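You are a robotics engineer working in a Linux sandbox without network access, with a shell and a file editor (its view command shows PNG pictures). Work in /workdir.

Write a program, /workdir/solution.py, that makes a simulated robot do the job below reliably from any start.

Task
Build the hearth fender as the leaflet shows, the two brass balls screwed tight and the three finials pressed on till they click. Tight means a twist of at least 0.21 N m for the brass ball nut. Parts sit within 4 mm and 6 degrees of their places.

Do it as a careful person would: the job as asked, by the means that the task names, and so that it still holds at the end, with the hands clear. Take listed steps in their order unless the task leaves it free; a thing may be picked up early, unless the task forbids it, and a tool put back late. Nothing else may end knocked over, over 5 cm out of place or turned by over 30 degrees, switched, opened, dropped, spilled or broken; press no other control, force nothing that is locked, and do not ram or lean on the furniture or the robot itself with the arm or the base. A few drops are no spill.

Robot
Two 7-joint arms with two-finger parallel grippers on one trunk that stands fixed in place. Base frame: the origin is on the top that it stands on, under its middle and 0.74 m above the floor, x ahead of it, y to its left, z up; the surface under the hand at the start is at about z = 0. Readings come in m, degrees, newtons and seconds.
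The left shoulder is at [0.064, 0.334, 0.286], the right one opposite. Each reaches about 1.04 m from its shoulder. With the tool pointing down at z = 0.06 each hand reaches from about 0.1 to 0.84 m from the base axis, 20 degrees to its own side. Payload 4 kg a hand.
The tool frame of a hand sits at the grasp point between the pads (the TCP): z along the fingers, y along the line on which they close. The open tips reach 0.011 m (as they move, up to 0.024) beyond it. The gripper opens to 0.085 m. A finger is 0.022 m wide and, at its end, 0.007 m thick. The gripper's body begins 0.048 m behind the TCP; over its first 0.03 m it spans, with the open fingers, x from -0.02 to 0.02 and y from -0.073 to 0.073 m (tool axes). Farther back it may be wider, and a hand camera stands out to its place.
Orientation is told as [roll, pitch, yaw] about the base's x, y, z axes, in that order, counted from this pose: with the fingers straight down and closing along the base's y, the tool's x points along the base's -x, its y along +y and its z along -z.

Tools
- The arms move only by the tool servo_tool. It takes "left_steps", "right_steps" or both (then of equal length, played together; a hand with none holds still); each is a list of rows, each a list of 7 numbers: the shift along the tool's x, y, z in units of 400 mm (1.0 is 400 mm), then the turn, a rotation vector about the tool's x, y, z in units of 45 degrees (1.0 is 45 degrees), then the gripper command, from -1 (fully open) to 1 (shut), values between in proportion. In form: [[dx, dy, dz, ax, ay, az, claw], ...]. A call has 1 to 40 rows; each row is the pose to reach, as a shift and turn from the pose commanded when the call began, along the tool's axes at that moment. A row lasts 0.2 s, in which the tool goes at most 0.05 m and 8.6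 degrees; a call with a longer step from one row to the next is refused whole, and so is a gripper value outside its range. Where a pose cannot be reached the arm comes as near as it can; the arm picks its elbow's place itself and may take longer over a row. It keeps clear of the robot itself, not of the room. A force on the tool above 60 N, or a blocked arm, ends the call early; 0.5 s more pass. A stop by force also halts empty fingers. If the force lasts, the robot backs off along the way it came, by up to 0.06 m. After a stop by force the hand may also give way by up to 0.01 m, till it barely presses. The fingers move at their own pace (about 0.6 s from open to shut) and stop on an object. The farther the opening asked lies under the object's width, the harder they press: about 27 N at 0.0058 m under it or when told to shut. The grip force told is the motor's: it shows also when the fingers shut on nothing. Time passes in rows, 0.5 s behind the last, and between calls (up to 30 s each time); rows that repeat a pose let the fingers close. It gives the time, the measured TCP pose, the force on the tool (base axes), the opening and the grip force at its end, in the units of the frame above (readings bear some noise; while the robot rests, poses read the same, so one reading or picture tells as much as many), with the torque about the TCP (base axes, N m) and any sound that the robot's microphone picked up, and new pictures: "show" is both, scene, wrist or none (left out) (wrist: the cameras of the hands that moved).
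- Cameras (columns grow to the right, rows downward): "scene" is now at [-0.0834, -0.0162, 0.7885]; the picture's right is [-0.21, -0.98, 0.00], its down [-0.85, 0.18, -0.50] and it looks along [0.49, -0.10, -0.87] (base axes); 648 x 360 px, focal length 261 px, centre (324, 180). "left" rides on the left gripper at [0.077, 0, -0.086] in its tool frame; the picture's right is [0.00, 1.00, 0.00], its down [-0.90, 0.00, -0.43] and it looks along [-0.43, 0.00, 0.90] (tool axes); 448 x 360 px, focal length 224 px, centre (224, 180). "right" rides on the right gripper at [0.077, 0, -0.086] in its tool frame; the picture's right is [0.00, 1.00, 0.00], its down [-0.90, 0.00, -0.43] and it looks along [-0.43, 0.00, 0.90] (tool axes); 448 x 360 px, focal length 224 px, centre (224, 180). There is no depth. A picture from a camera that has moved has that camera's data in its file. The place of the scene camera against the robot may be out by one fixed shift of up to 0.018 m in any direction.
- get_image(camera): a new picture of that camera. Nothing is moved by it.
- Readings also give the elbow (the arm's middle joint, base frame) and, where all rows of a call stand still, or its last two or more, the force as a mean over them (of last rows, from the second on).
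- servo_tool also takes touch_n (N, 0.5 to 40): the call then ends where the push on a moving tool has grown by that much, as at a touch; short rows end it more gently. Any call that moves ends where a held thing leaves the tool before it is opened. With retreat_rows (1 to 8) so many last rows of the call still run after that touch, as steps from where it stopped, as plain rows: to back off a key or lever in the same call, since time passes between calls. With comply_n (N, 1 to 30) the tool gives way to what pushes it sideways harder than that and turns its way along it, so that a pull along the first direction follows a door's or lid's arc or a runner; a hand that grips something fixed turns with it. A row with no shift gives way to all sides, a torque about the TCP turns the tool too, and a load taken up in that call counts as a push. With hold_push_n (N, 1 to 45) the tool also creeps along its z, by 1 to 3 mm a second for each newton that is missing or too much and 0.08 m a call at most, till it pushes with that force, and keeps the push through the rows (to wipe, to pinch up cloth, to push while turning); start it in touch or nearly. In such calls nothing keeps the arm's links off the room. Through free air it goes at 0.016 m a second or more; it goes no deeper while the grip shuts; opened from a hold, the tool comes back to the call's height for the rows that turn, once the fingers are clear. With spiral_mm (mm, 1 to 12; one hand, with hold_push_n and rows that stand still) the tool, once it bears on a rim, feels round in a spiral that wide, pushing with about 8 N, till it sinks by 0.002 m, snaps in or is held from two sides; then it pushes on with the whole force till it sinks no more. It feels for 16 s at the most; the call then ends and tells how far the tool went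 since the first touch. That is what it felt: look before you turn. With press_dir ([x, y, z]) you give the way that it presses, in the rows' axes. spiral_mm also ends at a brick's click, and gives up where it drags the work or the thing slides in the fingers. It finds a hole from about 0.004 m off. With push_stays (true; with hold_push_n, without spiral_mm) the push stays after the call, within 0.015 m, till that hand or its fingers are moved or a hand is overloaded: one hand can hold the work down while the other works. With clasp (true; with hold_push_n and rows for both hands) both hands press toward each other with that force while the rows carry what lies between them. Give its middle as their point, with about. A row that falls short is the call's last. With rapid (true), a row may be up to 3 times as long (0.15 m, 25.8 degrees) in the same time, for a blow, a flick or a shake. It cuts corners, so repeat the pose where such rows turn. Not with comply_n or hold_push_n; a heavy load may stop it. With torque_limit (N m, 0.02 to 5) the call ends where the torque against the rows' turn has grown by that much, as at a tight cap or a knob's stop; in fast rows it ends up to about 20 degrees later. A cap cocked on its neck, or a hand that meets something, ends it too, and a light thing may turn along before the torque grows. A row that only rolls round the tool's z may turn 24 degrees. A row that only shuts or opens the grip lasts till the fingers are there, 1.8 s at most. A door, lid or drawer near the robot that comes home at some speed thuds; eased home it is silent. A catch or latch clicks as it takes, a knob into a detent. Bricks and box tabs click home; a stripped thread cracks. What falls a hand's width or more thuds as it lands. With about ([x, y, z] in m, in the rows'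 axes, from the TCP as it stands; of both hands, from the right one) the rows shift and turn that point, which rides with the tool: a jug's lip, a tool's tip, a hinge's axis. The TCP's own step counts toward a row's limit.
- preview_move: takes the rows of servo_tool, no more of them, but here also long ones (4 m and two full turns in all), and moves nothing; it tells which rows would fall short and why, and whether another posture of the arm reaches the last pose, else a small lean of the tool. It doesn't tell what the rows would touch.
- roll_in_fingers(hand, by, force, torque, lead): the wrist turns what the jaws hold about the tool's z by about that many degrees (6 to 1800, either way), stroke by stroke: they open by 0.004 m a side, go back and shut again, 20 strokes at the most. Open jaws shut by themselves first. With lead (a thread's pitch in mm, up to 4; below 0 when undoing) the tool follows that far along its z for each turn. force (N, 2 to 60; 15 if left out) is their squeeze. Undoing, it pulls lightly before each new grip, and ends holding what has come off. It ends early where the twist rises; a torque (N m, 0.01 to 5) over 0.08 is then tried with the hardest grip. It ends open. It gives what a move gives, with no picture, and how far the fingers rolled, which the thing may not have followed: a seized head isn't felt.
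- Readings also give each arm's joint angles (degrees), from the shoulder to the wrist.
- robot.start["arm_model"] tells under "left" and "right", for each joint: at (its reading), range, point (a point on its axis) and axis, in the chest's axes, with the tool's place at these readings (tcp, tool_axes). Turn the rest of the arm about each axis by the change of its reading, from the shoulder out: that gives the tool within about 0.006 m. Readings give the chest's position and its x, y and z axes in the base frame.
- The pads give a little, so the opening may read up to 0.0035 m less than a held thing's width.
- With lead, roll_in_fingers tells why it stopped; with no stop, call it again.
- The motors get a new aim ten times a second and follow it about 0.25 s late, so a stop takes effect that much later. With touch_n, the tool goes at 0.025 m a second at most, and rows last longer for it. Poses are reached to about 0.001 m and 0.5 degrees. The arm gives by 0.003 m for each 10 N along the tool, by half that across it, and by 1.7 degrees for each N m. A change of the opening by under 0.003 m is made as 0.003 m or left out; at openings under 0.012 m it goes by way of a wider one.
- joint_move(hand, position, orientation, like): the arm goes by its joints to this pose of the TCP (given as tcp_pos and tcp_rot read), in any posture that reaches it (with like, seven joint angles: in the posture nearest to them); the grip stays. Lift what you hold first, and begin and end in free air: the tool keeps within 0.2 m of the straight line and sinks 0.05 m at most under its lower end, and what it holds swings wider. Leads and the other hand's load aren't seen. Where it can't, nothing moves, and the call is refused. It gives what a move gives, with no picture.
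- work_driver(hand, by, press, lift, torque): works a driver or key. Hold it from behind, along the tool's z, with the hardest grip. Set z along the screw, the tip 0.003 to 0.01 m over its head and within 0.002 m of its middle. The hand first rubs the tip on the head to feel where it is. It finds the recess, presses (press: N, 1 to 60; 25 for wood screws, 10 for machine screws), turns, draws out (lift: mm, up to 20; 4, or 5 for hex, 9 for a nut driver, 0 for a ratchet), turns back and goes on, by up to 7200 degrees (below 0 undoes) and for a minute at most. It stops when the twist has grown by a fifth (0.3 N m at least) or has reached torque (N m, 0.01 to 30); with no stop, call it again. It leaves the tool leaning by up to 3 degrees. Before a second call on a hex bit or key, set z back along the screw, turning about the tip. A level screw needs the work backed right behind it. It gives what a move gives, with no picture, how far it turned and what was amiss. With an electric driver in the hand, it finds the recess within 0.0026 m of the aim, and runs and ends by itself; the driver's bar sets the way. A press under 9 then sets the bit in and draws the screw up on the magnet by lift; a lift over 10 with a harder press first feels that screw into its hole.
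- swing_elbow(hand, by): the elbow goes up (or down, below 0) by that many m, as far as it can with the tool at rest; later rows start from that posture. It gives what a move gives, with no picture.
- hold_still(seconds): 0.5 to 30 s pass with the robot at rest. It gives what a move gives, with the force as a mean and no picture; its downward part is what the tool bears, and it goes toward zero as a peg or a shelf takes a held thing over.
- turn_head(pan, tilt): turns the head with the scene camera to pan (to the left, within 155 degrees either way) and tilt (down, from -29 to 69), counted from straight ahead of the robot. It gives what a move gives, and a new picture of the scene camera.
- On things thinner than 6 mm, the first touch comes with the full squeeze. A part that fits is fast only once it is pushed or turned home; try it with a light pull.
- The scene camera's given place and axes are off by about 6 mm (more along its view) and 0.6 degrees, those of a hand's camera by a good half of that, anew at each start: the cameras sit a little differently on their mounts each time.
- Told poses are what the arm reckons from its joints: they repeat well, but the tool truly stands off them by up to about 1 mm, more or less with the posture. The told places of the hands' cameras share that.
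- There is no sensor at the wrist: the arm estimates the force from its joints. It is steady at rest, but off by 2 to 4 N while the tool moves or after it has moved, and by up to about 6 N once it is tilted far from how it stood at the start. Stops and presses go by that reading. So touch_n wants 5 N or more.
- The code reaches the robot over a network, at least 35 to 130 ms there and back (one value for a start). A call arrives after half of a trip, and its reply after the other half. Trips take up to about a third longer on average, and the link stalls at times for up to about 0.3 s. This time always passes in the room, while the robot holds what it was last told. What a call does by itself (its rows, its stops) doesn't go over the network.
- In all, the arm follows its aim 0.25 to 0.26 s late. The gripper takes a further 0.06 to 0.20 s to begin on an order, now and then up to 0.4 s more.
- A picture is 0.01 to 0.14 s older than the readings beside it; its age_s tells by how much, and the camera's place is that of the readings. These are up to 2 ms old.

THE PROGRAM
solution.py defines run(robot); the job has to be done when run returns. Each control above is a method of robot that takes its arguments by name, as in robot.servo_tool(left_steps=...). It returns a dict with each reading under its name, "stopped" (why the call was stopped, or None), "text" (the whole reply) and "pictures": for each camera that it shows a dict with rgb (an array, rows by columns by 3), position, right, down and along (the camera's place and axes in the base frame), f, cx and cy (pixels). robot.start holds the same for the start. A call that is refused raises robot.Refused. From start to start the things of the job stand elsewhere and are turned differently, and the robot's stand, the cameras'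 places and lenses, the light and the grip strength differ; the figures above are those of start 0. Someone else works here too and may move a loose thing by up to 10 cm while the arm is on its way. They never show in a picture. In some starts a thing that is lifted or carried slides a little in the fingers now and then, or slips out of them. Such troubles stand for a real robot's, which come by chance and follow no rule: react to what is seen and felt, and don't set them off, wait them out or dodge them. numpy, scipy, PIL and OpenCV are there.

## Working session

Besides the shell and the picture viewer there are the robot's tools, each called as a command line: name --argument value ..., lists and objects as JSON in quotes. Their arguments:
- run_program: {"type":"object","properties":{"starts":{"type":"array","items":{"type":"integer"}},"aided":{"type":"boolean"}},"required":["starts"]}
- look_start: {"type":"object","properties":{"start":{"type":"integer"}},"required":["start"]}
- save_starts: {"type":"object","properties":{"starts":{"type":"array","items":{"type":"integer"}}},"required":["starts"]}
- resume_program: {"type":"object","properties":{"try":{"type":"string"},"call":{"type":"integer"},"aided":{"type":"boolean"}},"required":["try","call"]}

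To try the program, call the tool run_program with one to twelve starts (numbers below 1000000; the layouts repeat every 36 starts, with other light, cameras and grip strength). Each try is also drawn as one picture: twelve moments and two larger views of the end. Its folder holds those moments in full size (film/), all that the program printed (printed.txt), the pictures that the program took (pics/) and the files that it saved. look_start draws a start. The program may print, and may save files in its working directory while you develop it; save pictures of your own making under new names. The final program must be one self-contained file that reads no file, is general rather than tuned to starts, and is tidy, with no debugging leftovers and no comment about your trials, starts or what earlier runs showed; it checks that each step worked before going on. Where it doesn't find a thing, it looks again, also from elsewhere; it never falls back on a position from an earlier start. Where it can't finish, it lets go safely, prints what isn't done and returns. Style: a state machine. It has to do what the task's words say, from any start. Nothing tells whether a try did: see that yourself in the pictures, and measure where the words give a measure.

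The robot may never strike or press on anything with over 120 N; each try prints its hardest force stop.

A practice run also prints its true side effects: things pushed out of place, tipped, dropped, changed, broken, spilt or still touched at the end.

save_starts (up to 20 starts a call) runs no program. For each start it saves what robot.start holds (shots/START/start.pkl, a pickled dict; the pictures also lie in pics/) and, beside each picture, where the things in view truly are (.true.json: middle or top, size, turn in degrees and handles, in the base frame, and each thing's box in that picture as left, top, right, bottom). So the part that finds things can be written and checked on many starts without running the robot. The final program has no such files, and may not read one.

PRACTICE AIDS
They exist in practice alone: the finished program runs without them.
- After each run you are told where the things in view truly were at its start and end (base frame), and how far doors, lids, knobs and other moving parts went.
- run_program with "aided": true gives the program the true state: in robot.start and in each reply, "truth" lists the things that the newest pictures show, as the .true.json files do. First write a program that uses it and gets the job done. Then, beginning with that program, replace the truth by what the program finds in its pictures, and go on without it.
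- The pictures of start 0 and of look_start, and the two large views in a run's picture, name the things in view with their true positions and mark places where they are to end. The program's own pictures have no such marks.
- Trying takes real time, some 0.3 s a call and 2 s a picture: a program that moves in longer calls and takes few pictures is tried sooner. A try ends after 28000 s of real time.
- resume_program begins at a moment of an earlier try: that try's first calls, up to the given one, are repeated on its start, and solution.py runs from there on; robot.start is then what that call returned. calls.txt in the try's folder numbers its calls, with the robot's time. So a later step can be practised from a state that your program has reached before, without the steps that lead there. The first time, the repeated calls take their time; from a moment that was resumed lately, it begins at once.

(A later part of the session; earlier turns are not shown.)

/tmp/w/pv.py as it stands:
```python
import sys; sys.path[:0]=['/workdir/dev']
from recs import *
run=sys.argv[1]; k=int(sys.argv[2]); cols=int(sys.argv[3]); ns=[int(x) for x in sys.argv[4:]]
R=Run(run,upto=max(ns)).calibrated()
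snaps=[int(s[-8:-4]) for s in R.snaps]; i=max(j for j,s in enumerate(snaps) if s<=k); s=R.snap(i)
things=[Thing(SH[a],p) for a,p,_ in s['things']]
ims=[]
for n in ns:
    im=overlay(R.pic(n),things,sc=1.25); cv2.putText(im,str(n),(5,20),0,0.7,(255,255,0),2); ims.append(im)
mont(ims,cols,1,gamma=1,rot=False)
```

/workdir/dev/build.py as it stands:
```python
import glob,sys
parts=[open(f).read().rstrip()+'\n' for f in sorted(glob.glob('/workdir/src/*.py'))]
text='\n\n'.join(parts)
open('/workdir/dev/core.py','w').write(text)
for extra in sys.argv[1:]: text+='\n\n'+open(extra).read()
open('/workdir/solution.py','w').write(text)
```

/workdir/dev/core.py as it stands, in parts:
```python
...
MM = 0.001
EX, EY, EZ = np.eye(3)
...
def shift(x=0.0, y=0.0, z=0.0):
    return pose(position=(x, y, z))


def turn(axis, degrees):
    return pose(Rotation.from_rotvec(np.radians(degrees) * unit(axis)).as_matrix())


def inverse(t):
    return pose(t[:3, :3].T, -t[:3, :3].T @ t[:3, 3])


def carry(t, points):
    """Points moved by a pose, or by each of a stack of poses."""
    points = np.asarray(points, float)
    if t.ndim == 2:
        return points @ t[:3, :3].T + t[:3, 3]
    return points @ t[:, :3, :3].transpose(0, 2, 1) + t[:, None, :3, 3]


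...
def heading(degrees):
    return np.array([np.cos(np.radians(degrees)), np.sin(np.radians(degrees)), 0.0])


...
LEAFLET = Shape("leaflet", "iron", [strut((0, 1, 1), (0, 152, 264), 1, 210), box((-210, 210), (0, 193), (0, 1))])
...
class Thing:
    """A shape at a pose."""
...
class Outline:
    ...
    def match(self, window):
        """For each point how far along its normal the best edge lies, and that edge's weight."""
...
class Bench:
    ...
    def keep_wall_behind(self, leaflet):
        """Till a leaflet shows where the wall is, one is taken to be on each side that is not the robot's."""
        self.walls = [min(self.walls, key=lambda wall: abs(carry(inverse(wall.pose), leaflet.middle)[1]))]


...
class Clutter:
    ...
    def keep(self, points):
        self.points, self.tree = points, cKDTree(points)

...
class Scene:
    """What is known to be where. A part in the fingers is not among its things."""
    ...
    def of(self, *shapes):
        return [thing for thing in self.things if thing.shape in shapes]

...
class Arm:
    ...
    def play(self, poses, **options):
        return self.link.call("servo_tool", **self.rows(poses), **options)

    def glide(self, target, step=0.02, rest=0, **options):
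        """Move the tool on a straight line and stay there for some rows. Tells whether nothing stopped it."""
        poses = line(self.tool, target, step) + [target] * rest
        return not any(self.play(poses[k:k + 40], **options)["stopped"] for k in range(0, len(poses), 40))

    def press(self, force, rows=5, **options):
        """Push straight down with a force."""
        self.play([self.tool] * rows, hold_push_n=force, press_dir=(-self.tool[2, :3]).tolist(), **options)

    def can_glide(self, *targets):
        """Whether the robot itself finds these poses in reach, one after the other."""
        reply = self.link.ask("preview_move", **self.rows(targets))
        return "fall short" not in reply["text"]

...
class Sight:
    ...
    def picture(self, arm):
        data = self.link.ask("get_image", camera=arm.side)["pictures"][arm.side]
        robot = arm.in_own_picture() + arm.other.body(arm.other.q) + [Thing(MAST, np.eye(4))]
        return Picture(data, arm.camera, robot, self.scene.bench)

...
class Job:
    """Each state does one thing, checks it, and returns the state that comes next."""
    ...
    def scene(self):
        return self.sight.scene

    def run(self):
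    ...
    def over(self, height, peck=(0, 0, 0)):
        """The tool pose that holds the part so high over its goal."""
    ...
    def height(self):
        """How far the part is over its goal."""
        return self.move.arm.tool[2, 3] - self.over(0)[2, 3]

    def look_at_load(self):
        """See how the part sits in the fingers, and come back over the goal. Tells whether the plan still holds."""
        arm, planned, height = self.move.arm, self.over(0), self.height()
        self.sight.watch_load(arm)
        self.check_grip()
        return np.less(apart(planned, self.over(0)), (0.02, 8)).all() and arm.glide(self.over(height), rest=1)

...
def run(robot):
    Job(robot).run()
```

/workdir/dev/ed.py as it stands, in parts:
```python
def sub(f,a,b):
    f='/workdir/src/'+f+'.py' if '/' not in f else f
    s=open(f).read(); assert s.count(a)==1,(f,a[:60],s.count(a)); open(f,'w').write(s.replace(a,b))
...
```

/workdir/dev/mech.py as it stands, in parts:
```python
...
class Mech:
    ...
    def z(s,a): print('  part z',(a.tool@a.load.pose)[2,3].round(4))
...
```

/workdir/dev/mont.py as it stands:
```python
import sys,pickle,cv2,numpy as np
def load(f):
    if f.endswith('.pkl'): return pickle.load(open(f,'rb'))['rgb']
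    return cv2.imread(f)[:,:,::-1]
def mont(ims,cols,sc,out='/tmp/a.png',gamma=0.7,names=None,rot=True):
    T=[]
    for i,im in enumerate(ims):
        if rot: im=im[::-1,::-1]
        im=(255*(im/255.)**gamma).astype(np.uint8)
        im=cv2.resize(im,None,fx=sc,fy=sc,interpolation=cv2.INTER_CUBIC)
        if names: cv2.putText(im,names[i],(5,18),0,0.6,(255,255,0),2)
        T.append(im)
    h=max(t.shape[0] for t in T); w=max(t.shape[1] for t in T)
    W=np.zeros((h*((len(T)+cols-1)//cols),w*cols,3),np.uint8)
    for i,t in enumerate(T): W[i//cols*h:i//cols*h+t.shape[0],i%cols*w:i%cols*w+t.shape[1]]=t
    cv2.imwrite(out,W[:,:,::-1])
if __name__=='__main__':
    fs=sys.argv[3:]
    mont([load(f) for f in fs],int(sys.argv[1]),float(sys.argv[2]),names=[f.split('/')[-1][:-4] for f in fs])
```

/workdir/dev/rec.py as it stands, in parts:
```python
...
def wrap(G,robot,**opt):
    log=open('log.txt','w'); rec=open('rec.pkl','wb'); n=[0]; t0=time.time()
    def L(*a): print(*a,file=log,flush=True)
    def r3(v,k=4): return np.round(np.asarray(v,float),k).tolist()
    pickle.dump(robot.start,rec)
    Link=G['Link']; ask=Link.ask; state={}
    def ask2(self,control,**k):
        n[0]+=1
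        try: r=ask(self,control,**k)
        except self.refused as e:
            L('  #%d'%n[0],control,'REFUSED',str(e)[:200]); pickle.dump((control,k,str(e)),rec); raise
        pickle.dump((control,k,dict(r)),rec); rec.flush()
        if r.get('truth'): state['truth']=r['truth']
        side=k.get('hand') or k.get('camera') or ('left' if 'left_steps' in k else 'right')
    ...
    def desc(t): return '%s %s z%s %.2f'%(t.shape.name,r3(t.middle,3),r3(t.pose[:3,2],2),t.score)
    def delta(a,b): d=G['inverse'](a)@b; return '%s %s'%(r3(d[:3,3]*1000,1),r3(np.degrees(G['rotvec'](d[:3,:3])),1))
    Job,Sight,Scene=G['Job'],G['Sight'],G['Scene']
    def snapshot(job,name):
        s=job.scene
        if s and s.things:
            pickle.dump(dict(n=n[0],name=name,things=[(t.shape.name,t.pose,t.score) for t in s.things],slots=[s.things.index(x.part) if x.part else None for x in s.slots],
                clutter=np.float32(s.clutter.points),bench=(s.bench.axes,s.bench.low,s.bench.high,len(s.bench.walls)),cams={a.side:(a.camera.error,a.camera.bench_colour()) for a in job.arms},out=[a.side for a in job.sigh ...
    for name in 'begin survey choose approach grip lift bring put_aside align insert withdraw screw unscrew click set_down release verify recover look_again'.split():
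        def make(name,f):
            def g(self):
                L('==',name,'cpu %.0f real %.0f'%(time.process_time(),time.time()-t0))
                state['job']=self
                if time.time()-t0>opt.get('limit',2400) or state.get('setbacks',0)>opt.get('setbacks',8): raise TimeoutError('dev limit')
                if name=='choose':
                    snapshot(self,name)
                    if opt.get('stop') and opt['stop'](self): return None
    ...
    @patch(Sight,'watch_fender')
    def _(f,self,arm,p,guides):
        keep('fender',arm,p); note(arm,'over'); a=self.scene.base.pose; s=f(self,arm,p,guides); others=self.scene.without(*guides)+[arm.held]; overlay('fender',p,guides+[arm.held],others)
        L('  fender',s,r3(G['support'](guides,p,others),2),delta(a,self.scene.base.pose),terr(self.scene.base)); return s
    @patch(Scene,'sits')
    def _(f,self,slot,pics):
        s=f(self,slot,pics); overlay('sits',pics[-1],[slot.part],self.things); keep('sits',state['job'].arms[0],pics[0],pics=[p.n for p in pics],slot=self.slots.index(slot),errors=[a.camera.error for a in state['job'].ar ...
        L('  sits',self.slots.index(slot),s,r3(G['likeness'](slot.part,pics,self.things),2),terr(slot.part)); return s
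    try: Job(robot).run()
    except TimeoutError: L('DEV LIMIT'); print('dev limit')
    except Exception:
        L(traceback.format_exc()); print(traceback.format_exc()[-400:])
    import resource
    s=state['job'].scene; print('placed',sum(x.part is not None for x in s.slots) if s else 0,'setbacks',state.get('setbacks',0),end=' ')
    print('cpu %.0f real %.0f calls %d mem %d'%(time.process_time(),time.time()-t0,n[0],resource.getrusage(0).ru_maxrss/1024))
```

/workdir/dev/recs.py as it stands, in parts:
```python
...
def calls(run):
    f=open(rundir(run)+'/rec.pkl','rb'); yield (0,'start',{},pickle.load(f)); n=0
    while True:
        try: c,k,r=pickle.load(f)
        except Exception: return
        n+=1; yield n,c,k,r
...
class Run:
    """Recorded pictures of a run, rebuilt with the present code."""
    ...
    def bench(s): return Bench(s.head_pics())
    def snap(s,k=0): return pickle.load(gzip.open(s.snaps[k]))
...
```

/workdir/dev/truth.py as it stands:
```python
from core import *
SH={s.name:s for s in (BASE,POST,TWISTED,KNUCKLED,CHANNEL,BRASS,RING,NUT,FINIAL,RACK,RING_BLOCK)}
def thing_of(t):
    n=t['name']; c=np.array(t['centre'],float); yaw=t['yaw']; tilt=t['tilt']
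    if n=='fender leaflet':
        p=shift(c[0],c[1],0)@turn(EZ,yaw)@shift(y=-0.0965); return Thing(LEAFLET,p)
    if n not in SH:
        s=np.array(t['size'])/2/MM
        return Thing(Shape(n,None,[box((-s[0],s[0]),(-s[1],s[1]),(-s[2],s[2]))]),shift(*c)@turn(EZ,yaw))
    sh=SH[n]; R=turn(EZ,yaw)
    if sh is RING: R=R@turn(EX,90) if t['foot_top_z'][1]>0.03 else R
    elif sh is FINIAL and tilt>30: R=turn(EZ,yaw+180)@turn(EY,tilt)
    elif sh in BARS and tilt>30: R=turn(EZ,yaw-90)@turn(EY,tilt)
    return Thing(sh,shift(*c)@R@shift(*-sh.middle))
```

View /tmp/a.png

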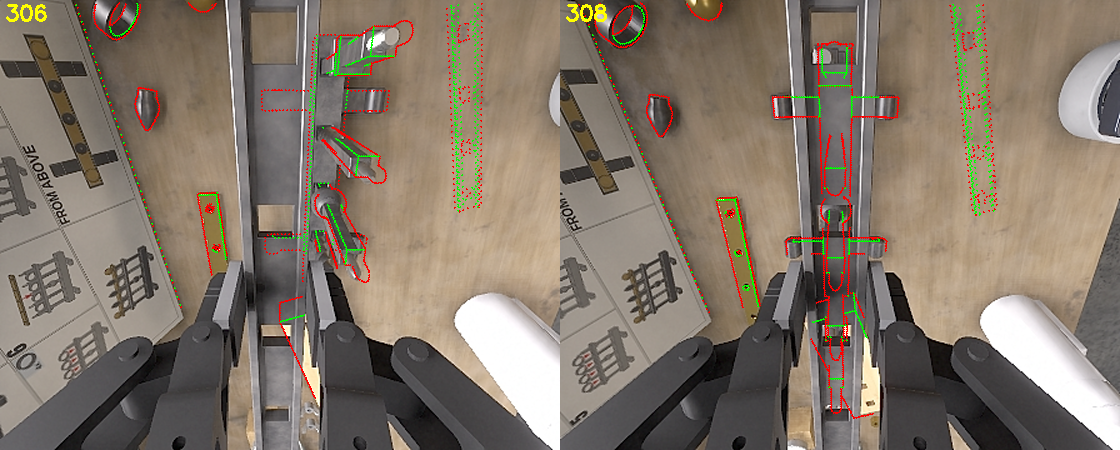

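```bash
cd /workdir && ls runs | cut -c1-3 | uniq -c | tr '\n' ' '; cat > /tmp/w/lean.py <<'EOF'
import sys; sys.path[:0]=['/workdir/dev']
from recs import *
import os
for d in sorted(glob.glob('/workdir/runs/01[0-5]_*')):
    if not os.path.exists(d+'/rec.pkl'): continue
    best=None
    for n,c,k,r in calls(d.split('/')[-1]+'/' if 0 else d.split('/')[-1]):
        if isinstance(r,str) or not r.get('truth'): continue
        T=r['truth']; b=[t for t in T if t['name']=='fender base']
        if not b: continue
        B=shift(*b[0]['centre'][:2])@turn(EZ,b[0]['yaw'])
        ch=[t for t in T if t['name']=='channel rail' and t['centre'][2]>0.1 and t['centre'][2]<0.2]
        bars=[(carry(inverse(B),t['centre']),t) for t in T if t['name'] in('collared post','twisted bar','knuckled bar') and abs(t['centre'][2]-0.114)<0.002]
        bars=[(p,t) for p,t in bars if abs(p[1])<0.01]
        if not ch and len(bars)>=(len(best) if best else 1): best=bars
    if best: print(d.split('/')[-1],' '.join('%.0f,%.1f:%s'%(p[0]*1000,p[1]*1000,t['tilt']) for p,t in sorted(best,key=lambda x:x[0][0])))
print(best[0][1])
EOF
python3 /tmp/w/lean.py
```

```text
      1 003       1 004       1 005       2 006       1 007       3 008      12 009       1 010       1 011       1 012       1 013       1 014      10 015      12 016      12 017 014_start0 -122,-1.1:1 0,0.0:0 120,1.1:0
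015_start0 -120,-1.1:0 -60,-1.0:0 0,0.0:0 60,0.0:0 120,1.1:0
015_start1 -120,0.0:0 -60,0.0:0 0,0.0:0 60,0.0:0 120,0.0:0
015_start10 -120,0.6:0 -60,-0.2:0 0,0.0:0 60,0.2:0 120,0.4:0
015_start11 -120,-0.3:0 -60,-0.1:0 0,0.0:0 60,0.1:0 120,0.3:0
015_start12 -120,-0.6:0 120,-0.4:0
015_start2 -119,-1.0:0 -60,-1.0:0 0,0.0:0 61,1.0:0 121,1.0:0
015_start3 -120,0.0:0 -60,0.0:0 0,0.0:0 60,0.0:0 120,0.0:0
015_start4 -117,1.0:178
015_start7 -120,0.0:0 -60,0.0:0 0,0.0:0 60,0.0:0 120,0.0:0
015_start8 -112,1.0:173 -60,-0.0:0 60,0.0:0 120,0.0:0
{'name': 'collared post', 'centre': [0.46, -0.024, 0.114], 'size': [0.022, 0.022, 0.196], 'yaw': -90.0, 'tilt': 0, 'foot_top_z': [0.016, 0.212]}
```

```bash
cd /workdir && cat > /tmp/w/lg.sh <<'EOF'
#!/bin/bash
# lg.sh run from to  (call numbers)
awk -v a=$2 -v b=$3 '/^  #[0-9]+/{n=substr($1,2)+0} n>=a&&n<=b' /workdir/runs/$1/log.txt | grep -v "^PRINT Setback\| pic \(left\|right\)$" | sed 's/stopped \(in row [0-9]* \)\?(\(left\|right\) hand): //; s/servo [lr] //; s/ cpu .*//; s/, / /g; s/touch_n.: /T/; s/hold_push_n.: /P/; s/[{}'"'"']//g; s/0\.\([0-9][0-9][0-9]\)/.\1/g' | cut -c1-${4:-140}
EOF
chmod +x /tmp/w/lg.sh; /tmp/w/lg.sh 016_start68 253 345 | grep -v "^    " | head -70
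```

```text
  sits 4 True [0.91 0.03] 
PRINT Step 3: a twisted bar is in place
== choose
  move channel rail [.158 .192 .006] z[0.0 -0.0 1.0] 0.78 right to slot 5 cost 2.3 grip [-0.03 -0.0 .025] lean 0 open 0.05
== approach
  #254 t552 [.4097 -.2168 .8626] [20.8 78.8 -148.0] F [4.4 -0.5 -2.2] g .0499  
  #255 joint l t556 [.4084 .2163 .8639] [-21.4 78.8 147.9] F [-4.6 0.4 2.4] g .0849  
  #256 joint r t558 [.4706 .0818 .4872] [6.1 39.3 -124.1] F [2.5 -0.5 0.4] g .0499  
  #257 joint r t561 [.161 .1624 .0946] [0.2 -0.1 -84.5] F [1.7 1.9 2.2] g .0499  
  #258 t562 [.1612 .1622 .0961] [0.1 0.0 -84.5] F [1.8 1.9 1.8] g .0499  
  pre channel rail [.159 .193 .006] z[-0.0 0.0 1.0] 0.78 support 0.85 like [1.0 0.05] moved [0.9 -1.2 0.0] [-0.0 0.1 -0.1]  
== grip
  #261 t563 [.1618 .1645 .0695] [-0.4 -0.1 -85.1] F [1.2 1.6 2.6] g .0499  
  #262 t565 [.1622 .1631 .0255] [-0.1 0.0 -84.7] F [0.3 0.7 2.7] g .0499 T10 
  #263 t567 [.162 .1631 .0256] [0.0 0.0 -84.7] F [0.0 0.8 3.1] g .026  
== lift
  #264 t570 [.1621 .1632 .0808] [-0.1 -0.2 -84.7] F [1.0 0.2 -5.3] g .026 T18 
== bring
  #265 joint r t572 [.2406 .0674 .2441] [0.4 1.1 -89.9] F [-0.5 1.0 1.1] g 0.0  heard: thud / the held thing left the tool; the commanded po
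!! SETBACK the right arm was stopped on its way: the held thing left the tool; the commanded pose is now the measured one
== recover
  #266 t573 [.2406 .0672 .243] [0.3 1.0 -89.9] F [-0.2 0.3 1.0] g .0099  
  #267 t576 [0.24 .0669 .3033] [0.4 1.1 -89.8] F [0.4 1.6 -0.4] g .0099 T15 
== look_again
  #268 t578 [.2398 .0668 .3026] [0.3 1.0 -89.8] F [0.4 1.3 -0.5] g .0851  
  #269 joint r t580 [.2403 .0501 .2571] [0.2 1.4 -89.9] F [1.1 1.2 2.7] g .0849  
  #271 joint r t585 [.185 .0343 .2487] [0.2 -18.4 29.9] F [0.2 1.0 0.4] g .0849  
  #273 joint r t596 [.2969 .0348 .2484] [0.1 -18.5 150.1] F [-1.3 2.2 1.0] g .0849  
== choose
  move channel rail [.245 .093 .006] z[0.0 -0.0 1.0] 0.84 left to slot 5 cost 2.3 grip [0.03 -0.0 .025] lean 0 open 0.05
== approach
  #275 t602 [.4088 .2162 .8636] [-21.4 78.7 147.9] F [-4.7 0.2 2.5] g .0499  
  #276 joint r t606 [.4097 -.2165 .8634] [19.9 78.7 -149.2] F [3.5 0.8 -0.9] g .0849  
  #277 joint l t609 [.2445 .0629 .2449] [-0.2 0.2 90.4] F [-0.3 -0.7 2.2] g .0499  
  #278 joint l t611 [.245 .063 .0949] [0.0 0.1 90.5] F [-0.6 -0.6 2.6] g .0499  
  #279 t612 [.2452 .063 .0961] [-0.1 0.1 90.5] F [-0.7 -0.3 2.3] g .0499  
  pre channel rail [.243 .094 .006] z[0.0 0.0 1.0] 0.84 support 0.74 like [1.0 0.04] moved [-0.8 -2.2 -0.2] [-0.0 -0.1 -0.1]  
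== grip
  #282 t614 [.2429 .064 .0694] [0.0 0.1 90.5] F [-0.3 0.8 1.2] g .0499  
  #283 t616 [.2427 .0643 .0257] [0.0 0.1 90.5] F [-1.1 0.3 2.1] g .0499 T10 
  #284 t617 [.2425 .0645 .0259] [0.0 -0.3 90.4] F [-0.5 0.2 1.4] g .026  
== lift
  #285 t620 [.2431 .0642 .0811] [0.1 -0.1 90.5] F [-1.3 -0.2 -4.0] g .026 T18 
== bring
  #286 joint l t624 [.3132 .1048 .3489] [-0.1 0.2 84.2] F [-1.4 -0.3 -3.5] g .026  
  #287 joint l t625 [.3733 .0522 .2686] [0.0 0.0 84.1] F [-1.5 0.4 -1.8] g .026  
  #288 t626 [.3722 .0509 .2684] [0.0 0.0 84.2] F [-1.3 0.2 -2.0] g .026  
  put lean 0 cost 0.4
== align
  load mid [0.1 1.2 0.2] rot [-0.2 0.0 0.1] 
  #291 t628 [.3741 .0523 .2691] [0.0 0.0 84.1] F [-1.7 -0.3 -2.7] g .026  
  fender True 0.0 [0.0 0.0 0.0] [0.0 0.0 0.0] 
== insert
  #293 t628 [.3739 .0523 .2695] [-0.5 0.0 84.7] F [-1.3 -0.1 -3.4] g .026  
  #294 t631 [.3743 .0516 .2413] [-0.3 -0.2 84.1] F [-1.1 0.4 -2.5] g .026 T8 
  #295 t631 [.3743 .0515 .2401] [-0.3 0.0 84.7] F [-0.9 0.3 -2.5] g .026 T8 
  #296 t634 [.374 .0515 .2152] [-0.2 -0.1 84.7] F [-2.2 0.5 -4.2] g .026 T8 TOUCH
  #297 t636 [.3748 .052 .2102] [-0.4 0.1 84.7] F [-2.3 3.2 8.8] g .026 P14 
  #298 t638 [.3734 .0533 .2375] [0.0 -0.4 84.6] F [-1.9 3.4 -5.1] g .026 T15 
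  #299 t639 [.3749 .053 .2379] [0.0 -0.3 84.3] F [-1.5 3.9 -5.1] g .026  
  #300 t640 [.3741 .0529 .2377] [-0.3 0.1 84.4] F [-2.0 4.2 -3.5] g .026 T8 
  #301 t641 [.3732 .0537 .2399] [-0.2 0.4 84.4] F [-0.5 5.1 -5.4] g .026 T8 
  #302 t643 [.3749 .0496 .2158] [-0.7 0.2 84.3] F [-1.4 -0.1 1.3] g .026 T8 TOUCH
  #303 t645 [.3747 .0495 .2155] [-0.9 0.5 84.3] F [-1.8 0.4 13.8] g .026 P14 
  #304 t647 [.3741 .0499 .2377] [-0.6 0.5 84.3] F [-0.1 -1.1 -3.6] g .026 T15 
  #305 t648 [.3739 .0504 .238] [-0.3 -0.3 84.2] F [0.0 -1.0 -3.8] g .026  
  #306 t649 [.3739 .0514 .2384] [-0.4 0.0 84.3] F [0.3 -1.0 -3.6] g .026 T8 
  #307 t650 [.374 .0501 .2397] [-0.3 0.0 84.2] F [-0.1 -0.6 -3.9] g .026 T8 
  #308 t652 [.3739 .0502 .2153] [-0.3 -0.1 84.3] F [-1.4 -0.4 -1.4] g .026 T8 TOUCH
  #309 t654 [.3743 .0501 .2154] [-0.4 -0.1 84.3] F [-2.1 -0.5 9.6] g .026 P14 
```

```bash
cd /workdir && /tmp/w/lg.sh 016_start68 310 360 | grep -v "^    " | grep "P14\|thud\|SETB\|height\|load\|g 0.0 \|TOUCH" | head -30; echo; /tmp/w/lg.sh 016_start53 465 525 | grep -v "^    " | grep "P14\|thud\|SETB\|height\|load\|g 0.0 " | head -30; python3 /tmp/w/pv.py 016_start68 274 2 290 292
```

```text
  #314 t662 [.3739 .0534 .1978] [0.0 -0.1 84.7] F [-1.6 0.5 -0.7] g .026 T8 TOUCH
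  #315 t664 [.3749 .0529 .1973] [-0.1 -0.1 84.7] F [-2.8 2.0 8.9] g .026 P14 
  #317 t668 [.3736 .0482 .2403] [-0.5 0.0 84.4] F [-0.4 0.4 1.0] g 0.0  the held thing left the tool; the commanded pose is now the measured
  #318 t668 [.3737 .0496 .2402] [-0.5 0.0 84.4] F [-0.6 -0.1 1.2] g 0.0 T8 
  #319 t669 [.3737 .0504 .2402] [0.0 0.2 84.4] F [-0.7 -0.5 1.0] g 0.0 T8 
  #320 t672 [.3741 .0495 .2204] [0.0 0.2 84.4] F [-0.9 0.2 1.9] g 0.0 T8 TOUCH
  #321 t673 [.3752 .0501 .2188] [-0.5 0.3 84.5] F [-0.6 1.7 11.6] g 0.0 P14 
!! SETBACK the channel rail has slipped out

  #469 t913 [.3169 .0989 .1935] [-0.1 -0.1 83.6] F [-2.0 0.7 -2.0] g .026 P14 
  #475 t923 [.3166 .0999 .2032] [0.1 -0.4 83.7] F [-0.4 -1.0 -1.1] g .026 P14 
  #481 t932 [.3174 .0969 .2153] [0.2 0.0 83.5] F [-0.7 0.1 11.3] g .026 P14 
  #487 t941 [.3175 0.1 .1988] [0.2 -0.3 83.4] F [-1.6 -4.0 2.4] g .026 P14 
  #492 t948 [.3177 .0941 .2278] [0.0 0.0 83.7] F [1.1 -3.0 8.8] g .026 P14 
  #498 t956 [.3153 .0993 .2147] [0.2 -0.3 83.8] F [0.5 -0.8 -4.2] g .026 P14 
  #504 t964 [.3182 .0979 .217] [-0.2 -0.3 83.5] F [0.4 -0.3 9.7] g .026 P14 
  #510 t972 [.3166 .0987 .2239] [0.1 -0.7 84.1] F [2.0 2.0 8.1] g .0256 P14 
  #511 t974 [.3163 .0975 .2375] [0.2 -0.5 84.2] F [-0.3 -1.9 -1.0] g 0.0 T15 the held thing left the tool; the commanded pose is now the mea
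  #512 t974 [.3174 .099 .2372] [0.0 0.0 83.2] F [-1.4 -1.9 -0.1] g 0.0  
  #513 t975 [.3174 .0976 .2374] [0.0 0.0 83.2] F [0.0 -1.6 0.6] g 0.0 T8 
  #514 t976 [.3165 .0989 .2396] [0.7 -0.3 83.2] F [0.0 -0.1 1.1] g 0.0 T8 
  #515 t978 [.3176 .0981 .2205] [0.7 -0.4 83.2] F [0.8 -1.2 1.8] g 0.0 T8 TOUCH
  #516 t980 [.3182 .0969 .2177] [-0.1 -0.1 82.8] F [-1.0 0.1 16.5] g 0.0 P14 
!! SETBACK the channel rail has slipped out
```

View /tmp/a.png

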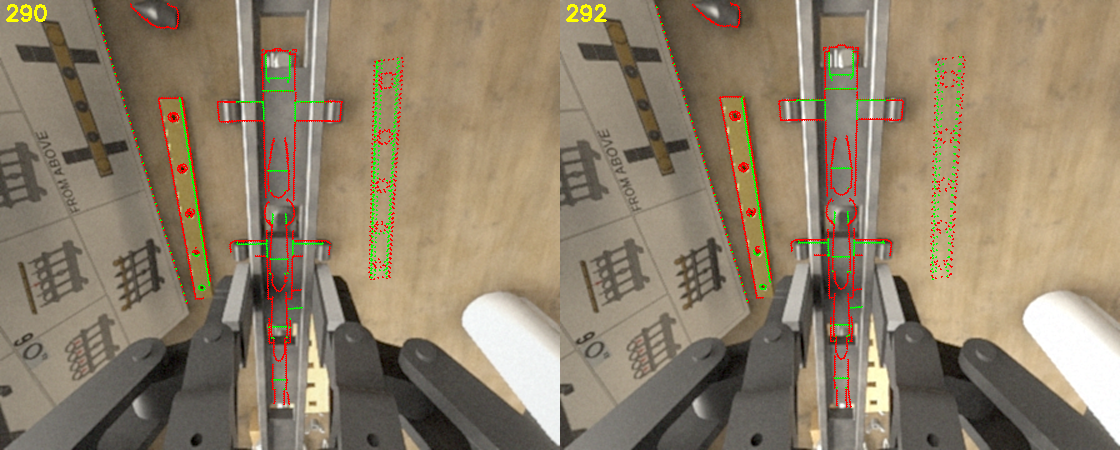

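```bash
cd /workdir && cat dev/snap.py dev/x_rec.py dev/x_aid.py dev/ed.py; sed -n 1,40p dev/mech.py | cut -c1-200; python3 - <<'EOF'
import glob,re
for d in sorted(glob.glob('/workdir/runs/01[56]_*')):
    out=[];cur=None;z=[]
    for l in open(d+'/log.txt'):
        m=re.match(r'  move (\w+) (\w+)',l)
        if m: cur=m[1] if m[2]=='rail' else None
        if l.startswith('== insert'): z=[]
        m=re.match(r'  #\d+ servo . t\d+ \[\S+ \S+ (\S+)\].*touch_n\': 8.*TOUCH',l)
        if m: z.append(round(float(m[1])*1000))
        if cur and (l.startswith('  height') or 'slipped' in l and '!!' in l): out.append('%s%s'%(cur[:2],z))
    print(d[-8:],*out)
EOF
```

```text
"""A Job on the fake robot, restored from a snapshot."""
import os; os.environ['OPENBLAS_NUM_THREADS']='1'
import sys; sys.path[:0]=['/workdir/dev']
from recs import *
from fake import Fake
def job_at(run,k):
    R=Run(run,upto=12); s=R.snap(k); n=int(R.dir.split('start')[-1])
    job=Job(Fake(n)); scene=job.sight.scene=Scene(R.bench)
    scene.things=[Thing(SH[a],p) for a,p,_ in s['things']]
    for slot,i in zip(scene.slots,s['slots']): slot.part=None if i is None else scene.things[i]
    scene.clutter.keep(np.float64(s['clutter'])); job.sight.calibrated=True
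    if scene.of(LEAFLET): scene.bench.keep_wall_behind(scene.of(LEAFLET)[0])
    return job
def run(robot):
    import sys; sys.path.insert(0,'/workdir/dev')
    import rec
    rec.wrap(globals(),robot,limit=5400,setbacks=14)
def run(robot):
    import sys; sys.path.insert(0,'/workdir/dev')
    import rec
    rec.wrap(globals(),robot,true_load=True,limit=2300)
def sub(f,a,b):
    f='/workdir/src/'+f+'.py' if '/' not in f else f
    s=open(f).read(); assert s.count(a)==1,(f,a[:60],s.count(a)); open(f,'w').write(s.replace(a,b))
def between(f,a,b,new):
    f='/workdir/src/'+f+'.py' if '/' not in f else f
    s=open(f).read(); i=s.index(a); j=s.index(b,i+1) if b else len(s); open(f,'w').write(s[:i]+new+s[j:])
import sys; sys.path.insert(0,'/workdir/dev')
import pickle
def thing_of(t):
    SH={s.name:s for s in (BASE,POST,TWISTED,KNUCKLED,CHANNEL,BRASS,RING,NUT,FINIAL,RACK,RING_BLOCK)}
    n=t['name']; c=np.array(t['centre'],float); yaw=t['yaw']; tilt=t['tilt']
    if n=='fender leaflet':
        p=shift(c[0],c[1],0)@turn(EZ,yaw)@shift(y=-0.0965); return Thing(LEAFLET_STAND,p)
    sh=SH[n]; R=turn(EZ,yaw)
    if sh is RING: R=R@turn(EX,90) if t['foot_top_z'][1]>0.03 else R
    elif sh is FINIAL and tilt>30: R=turn(EZ,yaw+180)@turn(EY,tilt)
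    elif sh in BARS and tilt>30: R=turn(EZ,86.2)@turn(EY,tilt)
    return Thing(sh,shift(*c)@R@shift(*-sh.middle))
def say(tag,a):
    r=a.link.reply; s=a.side
    print(tag,r['time'],r[s+'_tcp_pos'],r[s+'_tcp_rot'],'F',r[s+'_contact_force'],'M',r[s+'_moment'],'gap',r[s+'_finger_gap'],r[s+'_grasp_force'],'|',extra(r),flush=True)
def extra(r):
    return ' / '.join(l for l in r['text'].split('\n') if not l.startswith(('left','right','time','chest','head')))[:400]
class Mech:
    def __init__(s,robot):
        if 'arm_model' not in robot.start: robot.start['arm_model']=pickle.load(open('/workdir/shots/0/start.pkl','rb'))['arm_model']
        s.link=Link(robot); s.L,s.R=Arm(s.link,'left'),Arm(s.link,'right'); s.L.other,s.R.other=s.R,s.L
        d=pickle.load(open('/workdir/runs/008_start0/data.pkl','rb'))
        s.things=[thing_of(t) for t in d['truth']]
        s.things.append(Thing(RACK,shift(0.290,0.118,0)@turn(EZ,-68)))
        s.base=s.things[0]; s.wall=np.append(EX,0.8); s.n=0
    def of(s,sh): return [t for t in s.things if t.shape is sh]
    def room(s,a,*but): return Room(a,[t for t in s.things if t not in but],s.wall)
    def snap(s,a,tag):
        o=s.link.ask('get_image',camera=a.side); s.n+=1
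        pickle.dump(dict(pic=o['pictures'][a.side],reply={k:v for k,v in s.link.reply.items() if k not in('pictures','truth')},truth=o.get('truth'),side=a.side,tag=tag),open(f'{s.n:02d}_{tag}.pkl','wb
        return o.get('truth')
    def park(s,a): print('park',a.travel(PARKED,s.room(a)))
    def plan(s,a,part,goal,lift,drop,ok=lambda f,g:True):
        room=s.room(a,part); c=[]
        for frame,w,d,cost in holds(part.shape):
            for tw in twins(part.shape):
                tool=part.pose@tw@frame
                if lean_of(tool)>66 or abs(tool[2,1])>0.12: continue
                g=Grip(part,tw@frame,w,d,cost)
                if g.bite<2.5*MM or not ok(frame,g): continue
5_start0 ch[160] br[239, 217]
5_start1 ch[182] ch[160] br[217]
_start10 ch[160] br[228, 228, 217]
_start11 ch[160] br[217]
_start12
5_start2 ch[160] br[237, 215]
5_start3 ch[159] br[228, 228]
5_start4
5_start7 ch[161] br[217]
5_start8
_start41 ch[160] br[227, 216]
_start42 ch[159] br[237, 237, 226, 226, 226, 238, 226, 226, 226] br[240, 241, 240, 241, 240, 240, 240, 240, 229] br[226, 226, 226, 230, 226, 226, 226, 226, 226] br[237, 237, 226, 230, 226]
_start45 ch[160]
_start49
_start53 ch[215, 215, 216, 216, 215, 224, 200, 224, 222] ch[216, 216, 216, 216, 216, 238, 216, 216, 231] ch[214, 215, 216, 215, 228, 226, 220, 225, 220]
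_start57 ch[160] br[214]
_start59
_start64 ch[160] br[237, 216]
_start65
_start66 ch[216, 160] br[226, 215]
_start68 ch[215, 216, 215, 198, 220]
_start69
```

```bash
cd /workdir && python3 - <<'EOF'
import sys; sys.path.insert(0,'dev')
from ed import *
R='/workdir/dev/rec.py'
sub(R,"    pickle.dump(robot.start,rec)\n","""    if opt.get('before'):
        for k,c,a,r in opt['before']: pickle.dump((c,a,r) if k else r,rec); n[0]=k
    else: pickle.dump(robot.start,rec)
""")
sub(R,"    try: Job(robot).run()","    try: opt.get('make',Job)(robot).run()")
sub(R,"'begin survey choose approach","'begin survey choose study approach")
sub(R,"insert withdraw screw","insert thread withdraw screw")
sub(R,"    Link=G['Link']; ask","    G['LOG']=L\n    Link=G['Link']; ask")
open('dev/res.py','w').write('''"""Resume a recorded run at one of its snapshots, with the present code."""
import sys; sys.path[:0]=['/workdir/dev']
import core,rec,recs,itertools,shutil
from recs import *
def resume(robot,run,call,hook=None,**opt):
    R=Run(run,upto=12); snaps=[int(s[-8:-4]) for s in R.snaps]; s=R.snap(snaps.index(call)); bench=R.bench
    shutil.copy(R.snaps[0],'.')
    before=list(itertools.takewhile(lambda c:c[0]<=call,calls(run)))
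    last=[r for _,_,_,r in before if not isinstance(r,str) and 'left_tcp_pos' in r][-1]
    class Robot:
        start={**before[0][3],**last}
        def __getattr__(s,k): return getattr(robot,k)
    def make(_):
        job=core.Job(Robot()); scene=job.sight.scene=Scene(bench)
        scene.things=[Thing(SH[a],p) for a,p,_ in s['things']]
        for t,x in zip(scene.things,s['things']): t.score=x[2]
        for slot,i in zip(scene.slots,s['slots']): slot.part=None if i is None else scene.things[i]
        scene.clutter.keep(np.float64(s['clutter'])); job.sight.calibrated=True; job.sight.sweeps=1
        job.sight.out={a for a in job.arms if a.side in s['out']}
        for a in job.arms:
            e,c=s['cams'][a.side]; a.camera.error=e; a.camera.bench_colour=lambda c=c:c; a.opening=a.gap
        if scene.of(LEAFLET): scene.bench.keep_wall_behind(scene.of(LEAFLET)[0])
        job.begin=lambda:job.choose
        if hook: hook(job)
        return job
    rec.wrap(vars(core),robot,make=make,before=before,**opt)
''')
sub('e_arm','''    def can_glide(''','''    def circle(self, force, centre, radius):
        """Push straight down, and take the tool once round the upright line through a point meanwhile."""
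        here = self.tool
        around = [shift(*(centre + radius * heading(degrees) - here[:3, 3]) * (1, 1, 0)) @ here
                  for degrees in range(0, 360, 30)]
        self.play(around, hold_push_n=force, press_dir=(-here[2, :3]).tolist())

    def can_glide(''')
open('dev/x_t1.py','w').write('''def run(robot):
    import sys; sys.path.insert(0,'/workdir/dev')
    import res,core
    def hook(job):
        def insert():
            arm,move=job.move.arm,job.move; L=core.LOG
            for k,peck in enumerate([(0,0,0),(0,0,0),(2.2,0,0),(-2.2,0,0),(0,2.2,0),(0,-2.2,0),(0,0,1),(1.5,1.5,-0.7),(3,0,0),(-3,0,0)]):
                arm.glide(job.over(move.entry+3*MM,peck),0.004,rest=1)
                arm.glide(job.over(-9*MM,peck),0.003,touch_n=8)
                hs=['%.1f'%(job.height()*1000)]; centre=job.over(0,peck)[:3,3]
                if k==0:
                    for _ in range(2):
                        arm.press(10,3,spiral_mm=8); hs.append('s:%.1f'%(job.height()*1000))
                else:
                    radii=[0,2,3,4,5,6,7,8]
                    while radii and job.height()>3*MM:
                        h=job.height(); arm.circle(8,centre,radii[0]*MM); hs.append('r%g:%.1f'%(radii[0],job.height()*1000))
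                        if job.height()>h-4*MM: radii.pop(0)
                        else: radii=[0,2,3,4,5,6,7,8]
                L('TRIAL',peck,*hs); print('TRIAL',peck,*hs)
                arm.glide(job.over(job.height()),rest=1)
                arm.glide(job.over(move.entry+10*MM),0.004,rest=1)
                if not move.is_held: print('slipped'); break
                job.sight.picture(arm)
            return None
        job.insert=insert; job.finish=lambda:None
    res.resume(robot,'016_start68',274,hook)
''')
EOF
ls runs/016_start68/snap*; python3 dev/build.py dev/x_t1.py; sed -n 272,276p runs/016_start68/calls.txt | cut -c1-100
```

```text
runs/016_start68/snap_0066.pkl
runs/016_start68/snap_0098.pkl
runs/016_start68/snap_0131.pkl
runs/016_start68/snap_0157.pkl
runs/016_start68/snap_0188.pkl
runs/016_start68/snap_0220.pkl
runs/016_start68/snap_0253.pkl
runs/016_start68/snap_0274.pkl
runs/016_start68/snap_0330.pkl
runs/016_start68/snap_0365.pkl
runs/016_start68/snap_0397.pkl
runs/016_start68/snap_0434.pkl
runs/016_start68/snap_0472.pkl
272 585.4 s get_image
273 595.9 s joint_move
274 596.0 s get_image
275 601.6 s servo_tool
276 605.8 s joint_move
```

resume_program --try "016_start68" --call 274

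```text
start 68: the program ran to its end; ended at 665 s after 24 calls; force stops 0; side effects: none; picture: runs/018_start68/film.png
truly, at the start (base frame, m): fender base middle [0.375, 0.081, 0.023], turned -96.0 degrees; collared post middle [0.36, 0.418, 0.106], turned -90.0 degrees; twisted bar middle [0.36, 0.466, 0.106], turned -90.0 degrees; knuckled bar middle [0.424, 0.446, 0.013], turned -169.0 degrees; twisted bar middle [0.36, 0.322, 0.106], turned -90.0 degrees; collared post middle [0.36, 0.37, 0.106], turned -90.0 degrees; channel rail middle [0.159, 0.192, 0.006], turned 95.0 degrees; brass rail middle [0.5, 0.106, 0.004], turned 85.0 degrees; forged ring middle [0.584, -0.211, 0.023], turned -46.0 degrees; forged ring middle [0.556, -0.29, 0.023], turned -129.0 degrees; forged ring middle [0.339, -0.28, 0.023], turned -35.0 degrees; forged ring middle [0.352, -0.174, 0.023], turned 11.0 degrees; brass ball nut middle [0.145, -0.255, 0.018], turned -56.0 degrees; bud finial middle [0.455, -0.275, 0.012], turned 111.0 degrees; bud finial middle [0.369, -0.434, 0.012], turned 41.0 degrees; bud finial middle [0.48, -0.111, 0.012], turned 160.0 degrees
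truly, at the end (base frame, m): fender base middle [0.375, 0.08, 0.023], turned -96.0 degrees; collared post middle [0.362, -0.04, 0.114], turned 84.0 degrees; twisted bar middle [0.382, 0.14, 0.114], turned 174.0 degrees; knuckled bar middle [0.377, 0.082, 0.115], turned 84.0 degrees; twisted bar middle [0.37, 0.022, 0.115], turned 174.0 degrees; collared post middle [0.388, 0.199, 0.114], turned 174.0 degrees; channel rail middle [0.379, 0.084, 0.182], turned 85.0 degrees; brass rail middle [0.5, 0.106, 0.004], turned 85.0 degrees; forged ring middle [0.584, -0.211, 0.023], turned -46.0 degrees; forged ring middle [0.556, -0.29, 0.023], turned -129.0 degrees; forged ring middle [0.339, -0.28, 0.023], turned -35.0 degrees; forged ring middle [0.352, -0.174, 0.023], turned 11.0 degrees; brass ball nut middle [0.145, -0.255, 0.018], turned -56.0 degrees; bud finial middle [0.455, -0.275, 0.012], turned 111.0 degrees; bud finial middle [0.369, -0.434, 0.012], turned 41.0 degrees; bud finial middle [0.48, -0.111, 0.012], turned 160.0 degrees
TRIAL (0, 0, 0) 55.3 s:-0.6 s:-0.6
slipped
placed 5 setbacks 0 cpu 4 real 111 calls 298 mem 204
```

```bash
cd /workdir; /tmp/w/lg.sh 018_start68 292 300 330
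```

```text
  fender True 0.0 [0.0 0.0 0.0] [0.0 0.0 0.0] 
  #293 t630 [.3741 .0519 .2409] [-0.3 0.2 84.5] F [-0.7 0.6 -3.3] g .026  
  #294 t633 [.3743 .0517 .2149] [-0.3 0.1 84.5] F [-1.5 0.2 -0.9] g .026 T8 TOUCH
  #295 t643 [.3723 .0539 .159] [-0.2 0.8 84.2] F [-0.4 0.0 -1.2] g .026 P10 spiral_mm: 8 the left tool went since the first touch: [-.0022 .0018 -.0557] / it sank and bears again or is held from two sides; the commanded pose is now the measured one
  #296 t660 [.3749 .0523 .159] [0.7 -0.1 83.8] F [-10.8 7.1 7.8] g .026 P10 spiral_mm: 8 the left tool went since the first touch: [.0027 -.0012 -.0001]
TRIAL (0 0 0) 55.3 s:-0.6 s:-0.6
  #297 t661 [.3746 .0521 .1591] [-0.1 -0.1 83.9] F [-10.1 7.3 8.0] g .026  
  #298 t665 [.3783 .0493 .2372] [-1.2 1.0 83.8] F [-0.6 -0.2 0.9] g 0.0  the held thing left the tool; the commanded pose is now the measured one
```

```bash
cd /workdir && cat > dev/x_t1.py <<'EOF'
def run(robot):
    import sys; sys.path.insert(0,'/workdir/dev')
    import res,core
    def hook(job):
        def insert():
            arm,move=job.move.arm,job.move; L=core.LOG
            for k,peck in enumerate([(0,0,0),(2.2,0,0),(-2.2,0,0),(0,2.2,0),(0,-2.2,0),(0,0,1),(1.5,1.5,-0.7),(0,0,-1),(-1.5,-1.5,0)]):
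                arm.glide(job.over(move.entry+3*MM,peck),0.004,rest=1)
                arm.glide(job.over(-9*MM,peck),0.003,touch_n=8)
                hs=['%.1f'%(job.height()*1000)]; centre=job.over(0,peck)[:3,3]
                radii=[2,3,4,5,6,7,8]
                while radii and job.height()>3*MM:
                    h=job.height(); arm.circle(8,centre,radii[0]*MM); hs.append('r%g:%.1f'%(radii[0],job.height()*1000))
                    if job.height()>h-4*MM: radii.pop(0)
                    else:
                        radii=[2,3,4,5,6,7,8]
                        arm.glide(job.over(job.height()))
                        arm.glide(job.over(-9*MM),0.003,touch_n=8); hs.append('d:%.1f'%(job.height()*1000))
                L('TRIAL',peck,*hs); print('TRIAL',peck,*hs)
                arm.glide(job.over(job.height()),rest=1)
                while job.height()<move.entry and move.is_held:
                    arm.glide(job.over(job.height()+0.02),0.002,comply_n=3)
                arm.glide(job.over(move.entry+10*MM),0.004,rest=1)
                if not move.is_held: print('slipped'); break
                job.look_at_load()
            return None
        job.insert=insert; job.finish=lambda:None
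    res.resume(robot,'016_start68',274,hook)
EOF
python3 dev/build.py dev/x_t1.py
```

```text
(no output)
```

resume_program --try "016_start68" --call 274

```text
start 68: the program ran to its end; ended at 942 s after 168 calls; force stops 0; side effects: fender mid is still touched; picture: runs/019_start68/film.png
truly, at the start (base frame, m): fender base middle [0.375, 0.081, 0.023], turned -96.0 degrees; collared post middle [0.36, 0.418, 0.106], turned -90.0 degrees; twisted bar middle [0.36, 0.466, 0.106], turned -90.0 degrees; knuckled bar middle [0.424, 0.446, 0.013], turned -169.0 degrees; twisted bar middle [0.36, 0.322, 0.106], turned -90.0 degrees; collared post middle [0.36, 0.37, 0.106], turned -90.0 degrees; channel rail middle [0.159, 0.192, 0.006], turned 95.0 degrees; brass rail middle [0.5, 0.106, 0.004], turned 85.0 degrees; forged ring middle [0.584, -0.211, 0.023], turned -46.0 degrees; forged ring middle [0.556, -0.29, 0.023], turned -129.0 degrees; forged ring middle [0.339, -0.28, 0.023], turned -35.0 degrees; forged ring middle [0.352, -0.174, 0.023], turned 11.0 degrees; brass ball nut middle [0.145, -0.255, 0.018], turned -56.0 degrees; bud finial middle [0.455, -0.275, 0.012], turned 111.0 degrees; bud finial middle [0.369, -0.434, 0.012], turned 41.0 degrees; bud finial middle [0.48, -0.111, 0.012], turned 160.0 degrees
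truly, at the end (base frame, m): fender base middle [0.375, 0.081, 0.023], turned -96.0 degrees; collared post middle [0.362, -0.038, 0.114], turned 84.0 degrees; twisted bar middle [0.381, 0.141, 0.114], turned 174.0 degrees; knuckled bar middle [0.375, 0.081, 0.114], turned 84.0 degrees; twisted bar middle [0.369, 0.021, 0.114], turned 174.0 degrees; collared post middle [0.387, 0.201, 0.114], turned 174.0 degrees; channel rail middle [0.374, 0.082, 0.229], turned 85.0 degrees; brass rail middle [0.5, 0.106, 0.004], turned 85.0 degrees; forged ring middle [0.584, -0.211, 0.023], turned -46.0 degrees; forged ring middle [0.556, -0.29, 0.023], turned -129.0 degrees; forged ring middle [0.339, -0.28, 0.023], turned -35.0 degrees; forged ring middle [0.352, -0.174, 0.023], turned 11.0 degrees; brass ball nut middle [0.145, -0.255, 0.018], turned -56.0 degrees; bud finial middle [0.455, -0.275, 0.012], turned 111.0 degrees; bud finial middle [0.369, -0.434, 0.012], turned 41.0 degrees; bud finial middle [0.48, -0.111, 0.012], turned 160.0 degrees
TRIAL (0, 0, 0) -0.0
TRIAL (2.2, 0, 0) 55.3 r2:55.3 r3:55.2 r4:55.2 r5:48.4 d:-0.2
TRIAL (-2.2, 0, 0) -0.4
TRIAL (0, 2.2, 0) -0.3
TRIAL (0, -2.2, 0) 23.7 r2:0.3 d:-0.1
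TRIAL (0, 0, 1) -0.0
TRIAL (1.5, 1.5, -0.7) 55.5 r2:55.5 r3:42.9 d:0.0
TRIAL (0, 0, -1) 0.0
TRIAL (-1.5, -1.5, 0) -0.0
placed 5 setbacks 2 cpu 15 real 402 calls 442 mem 205
```

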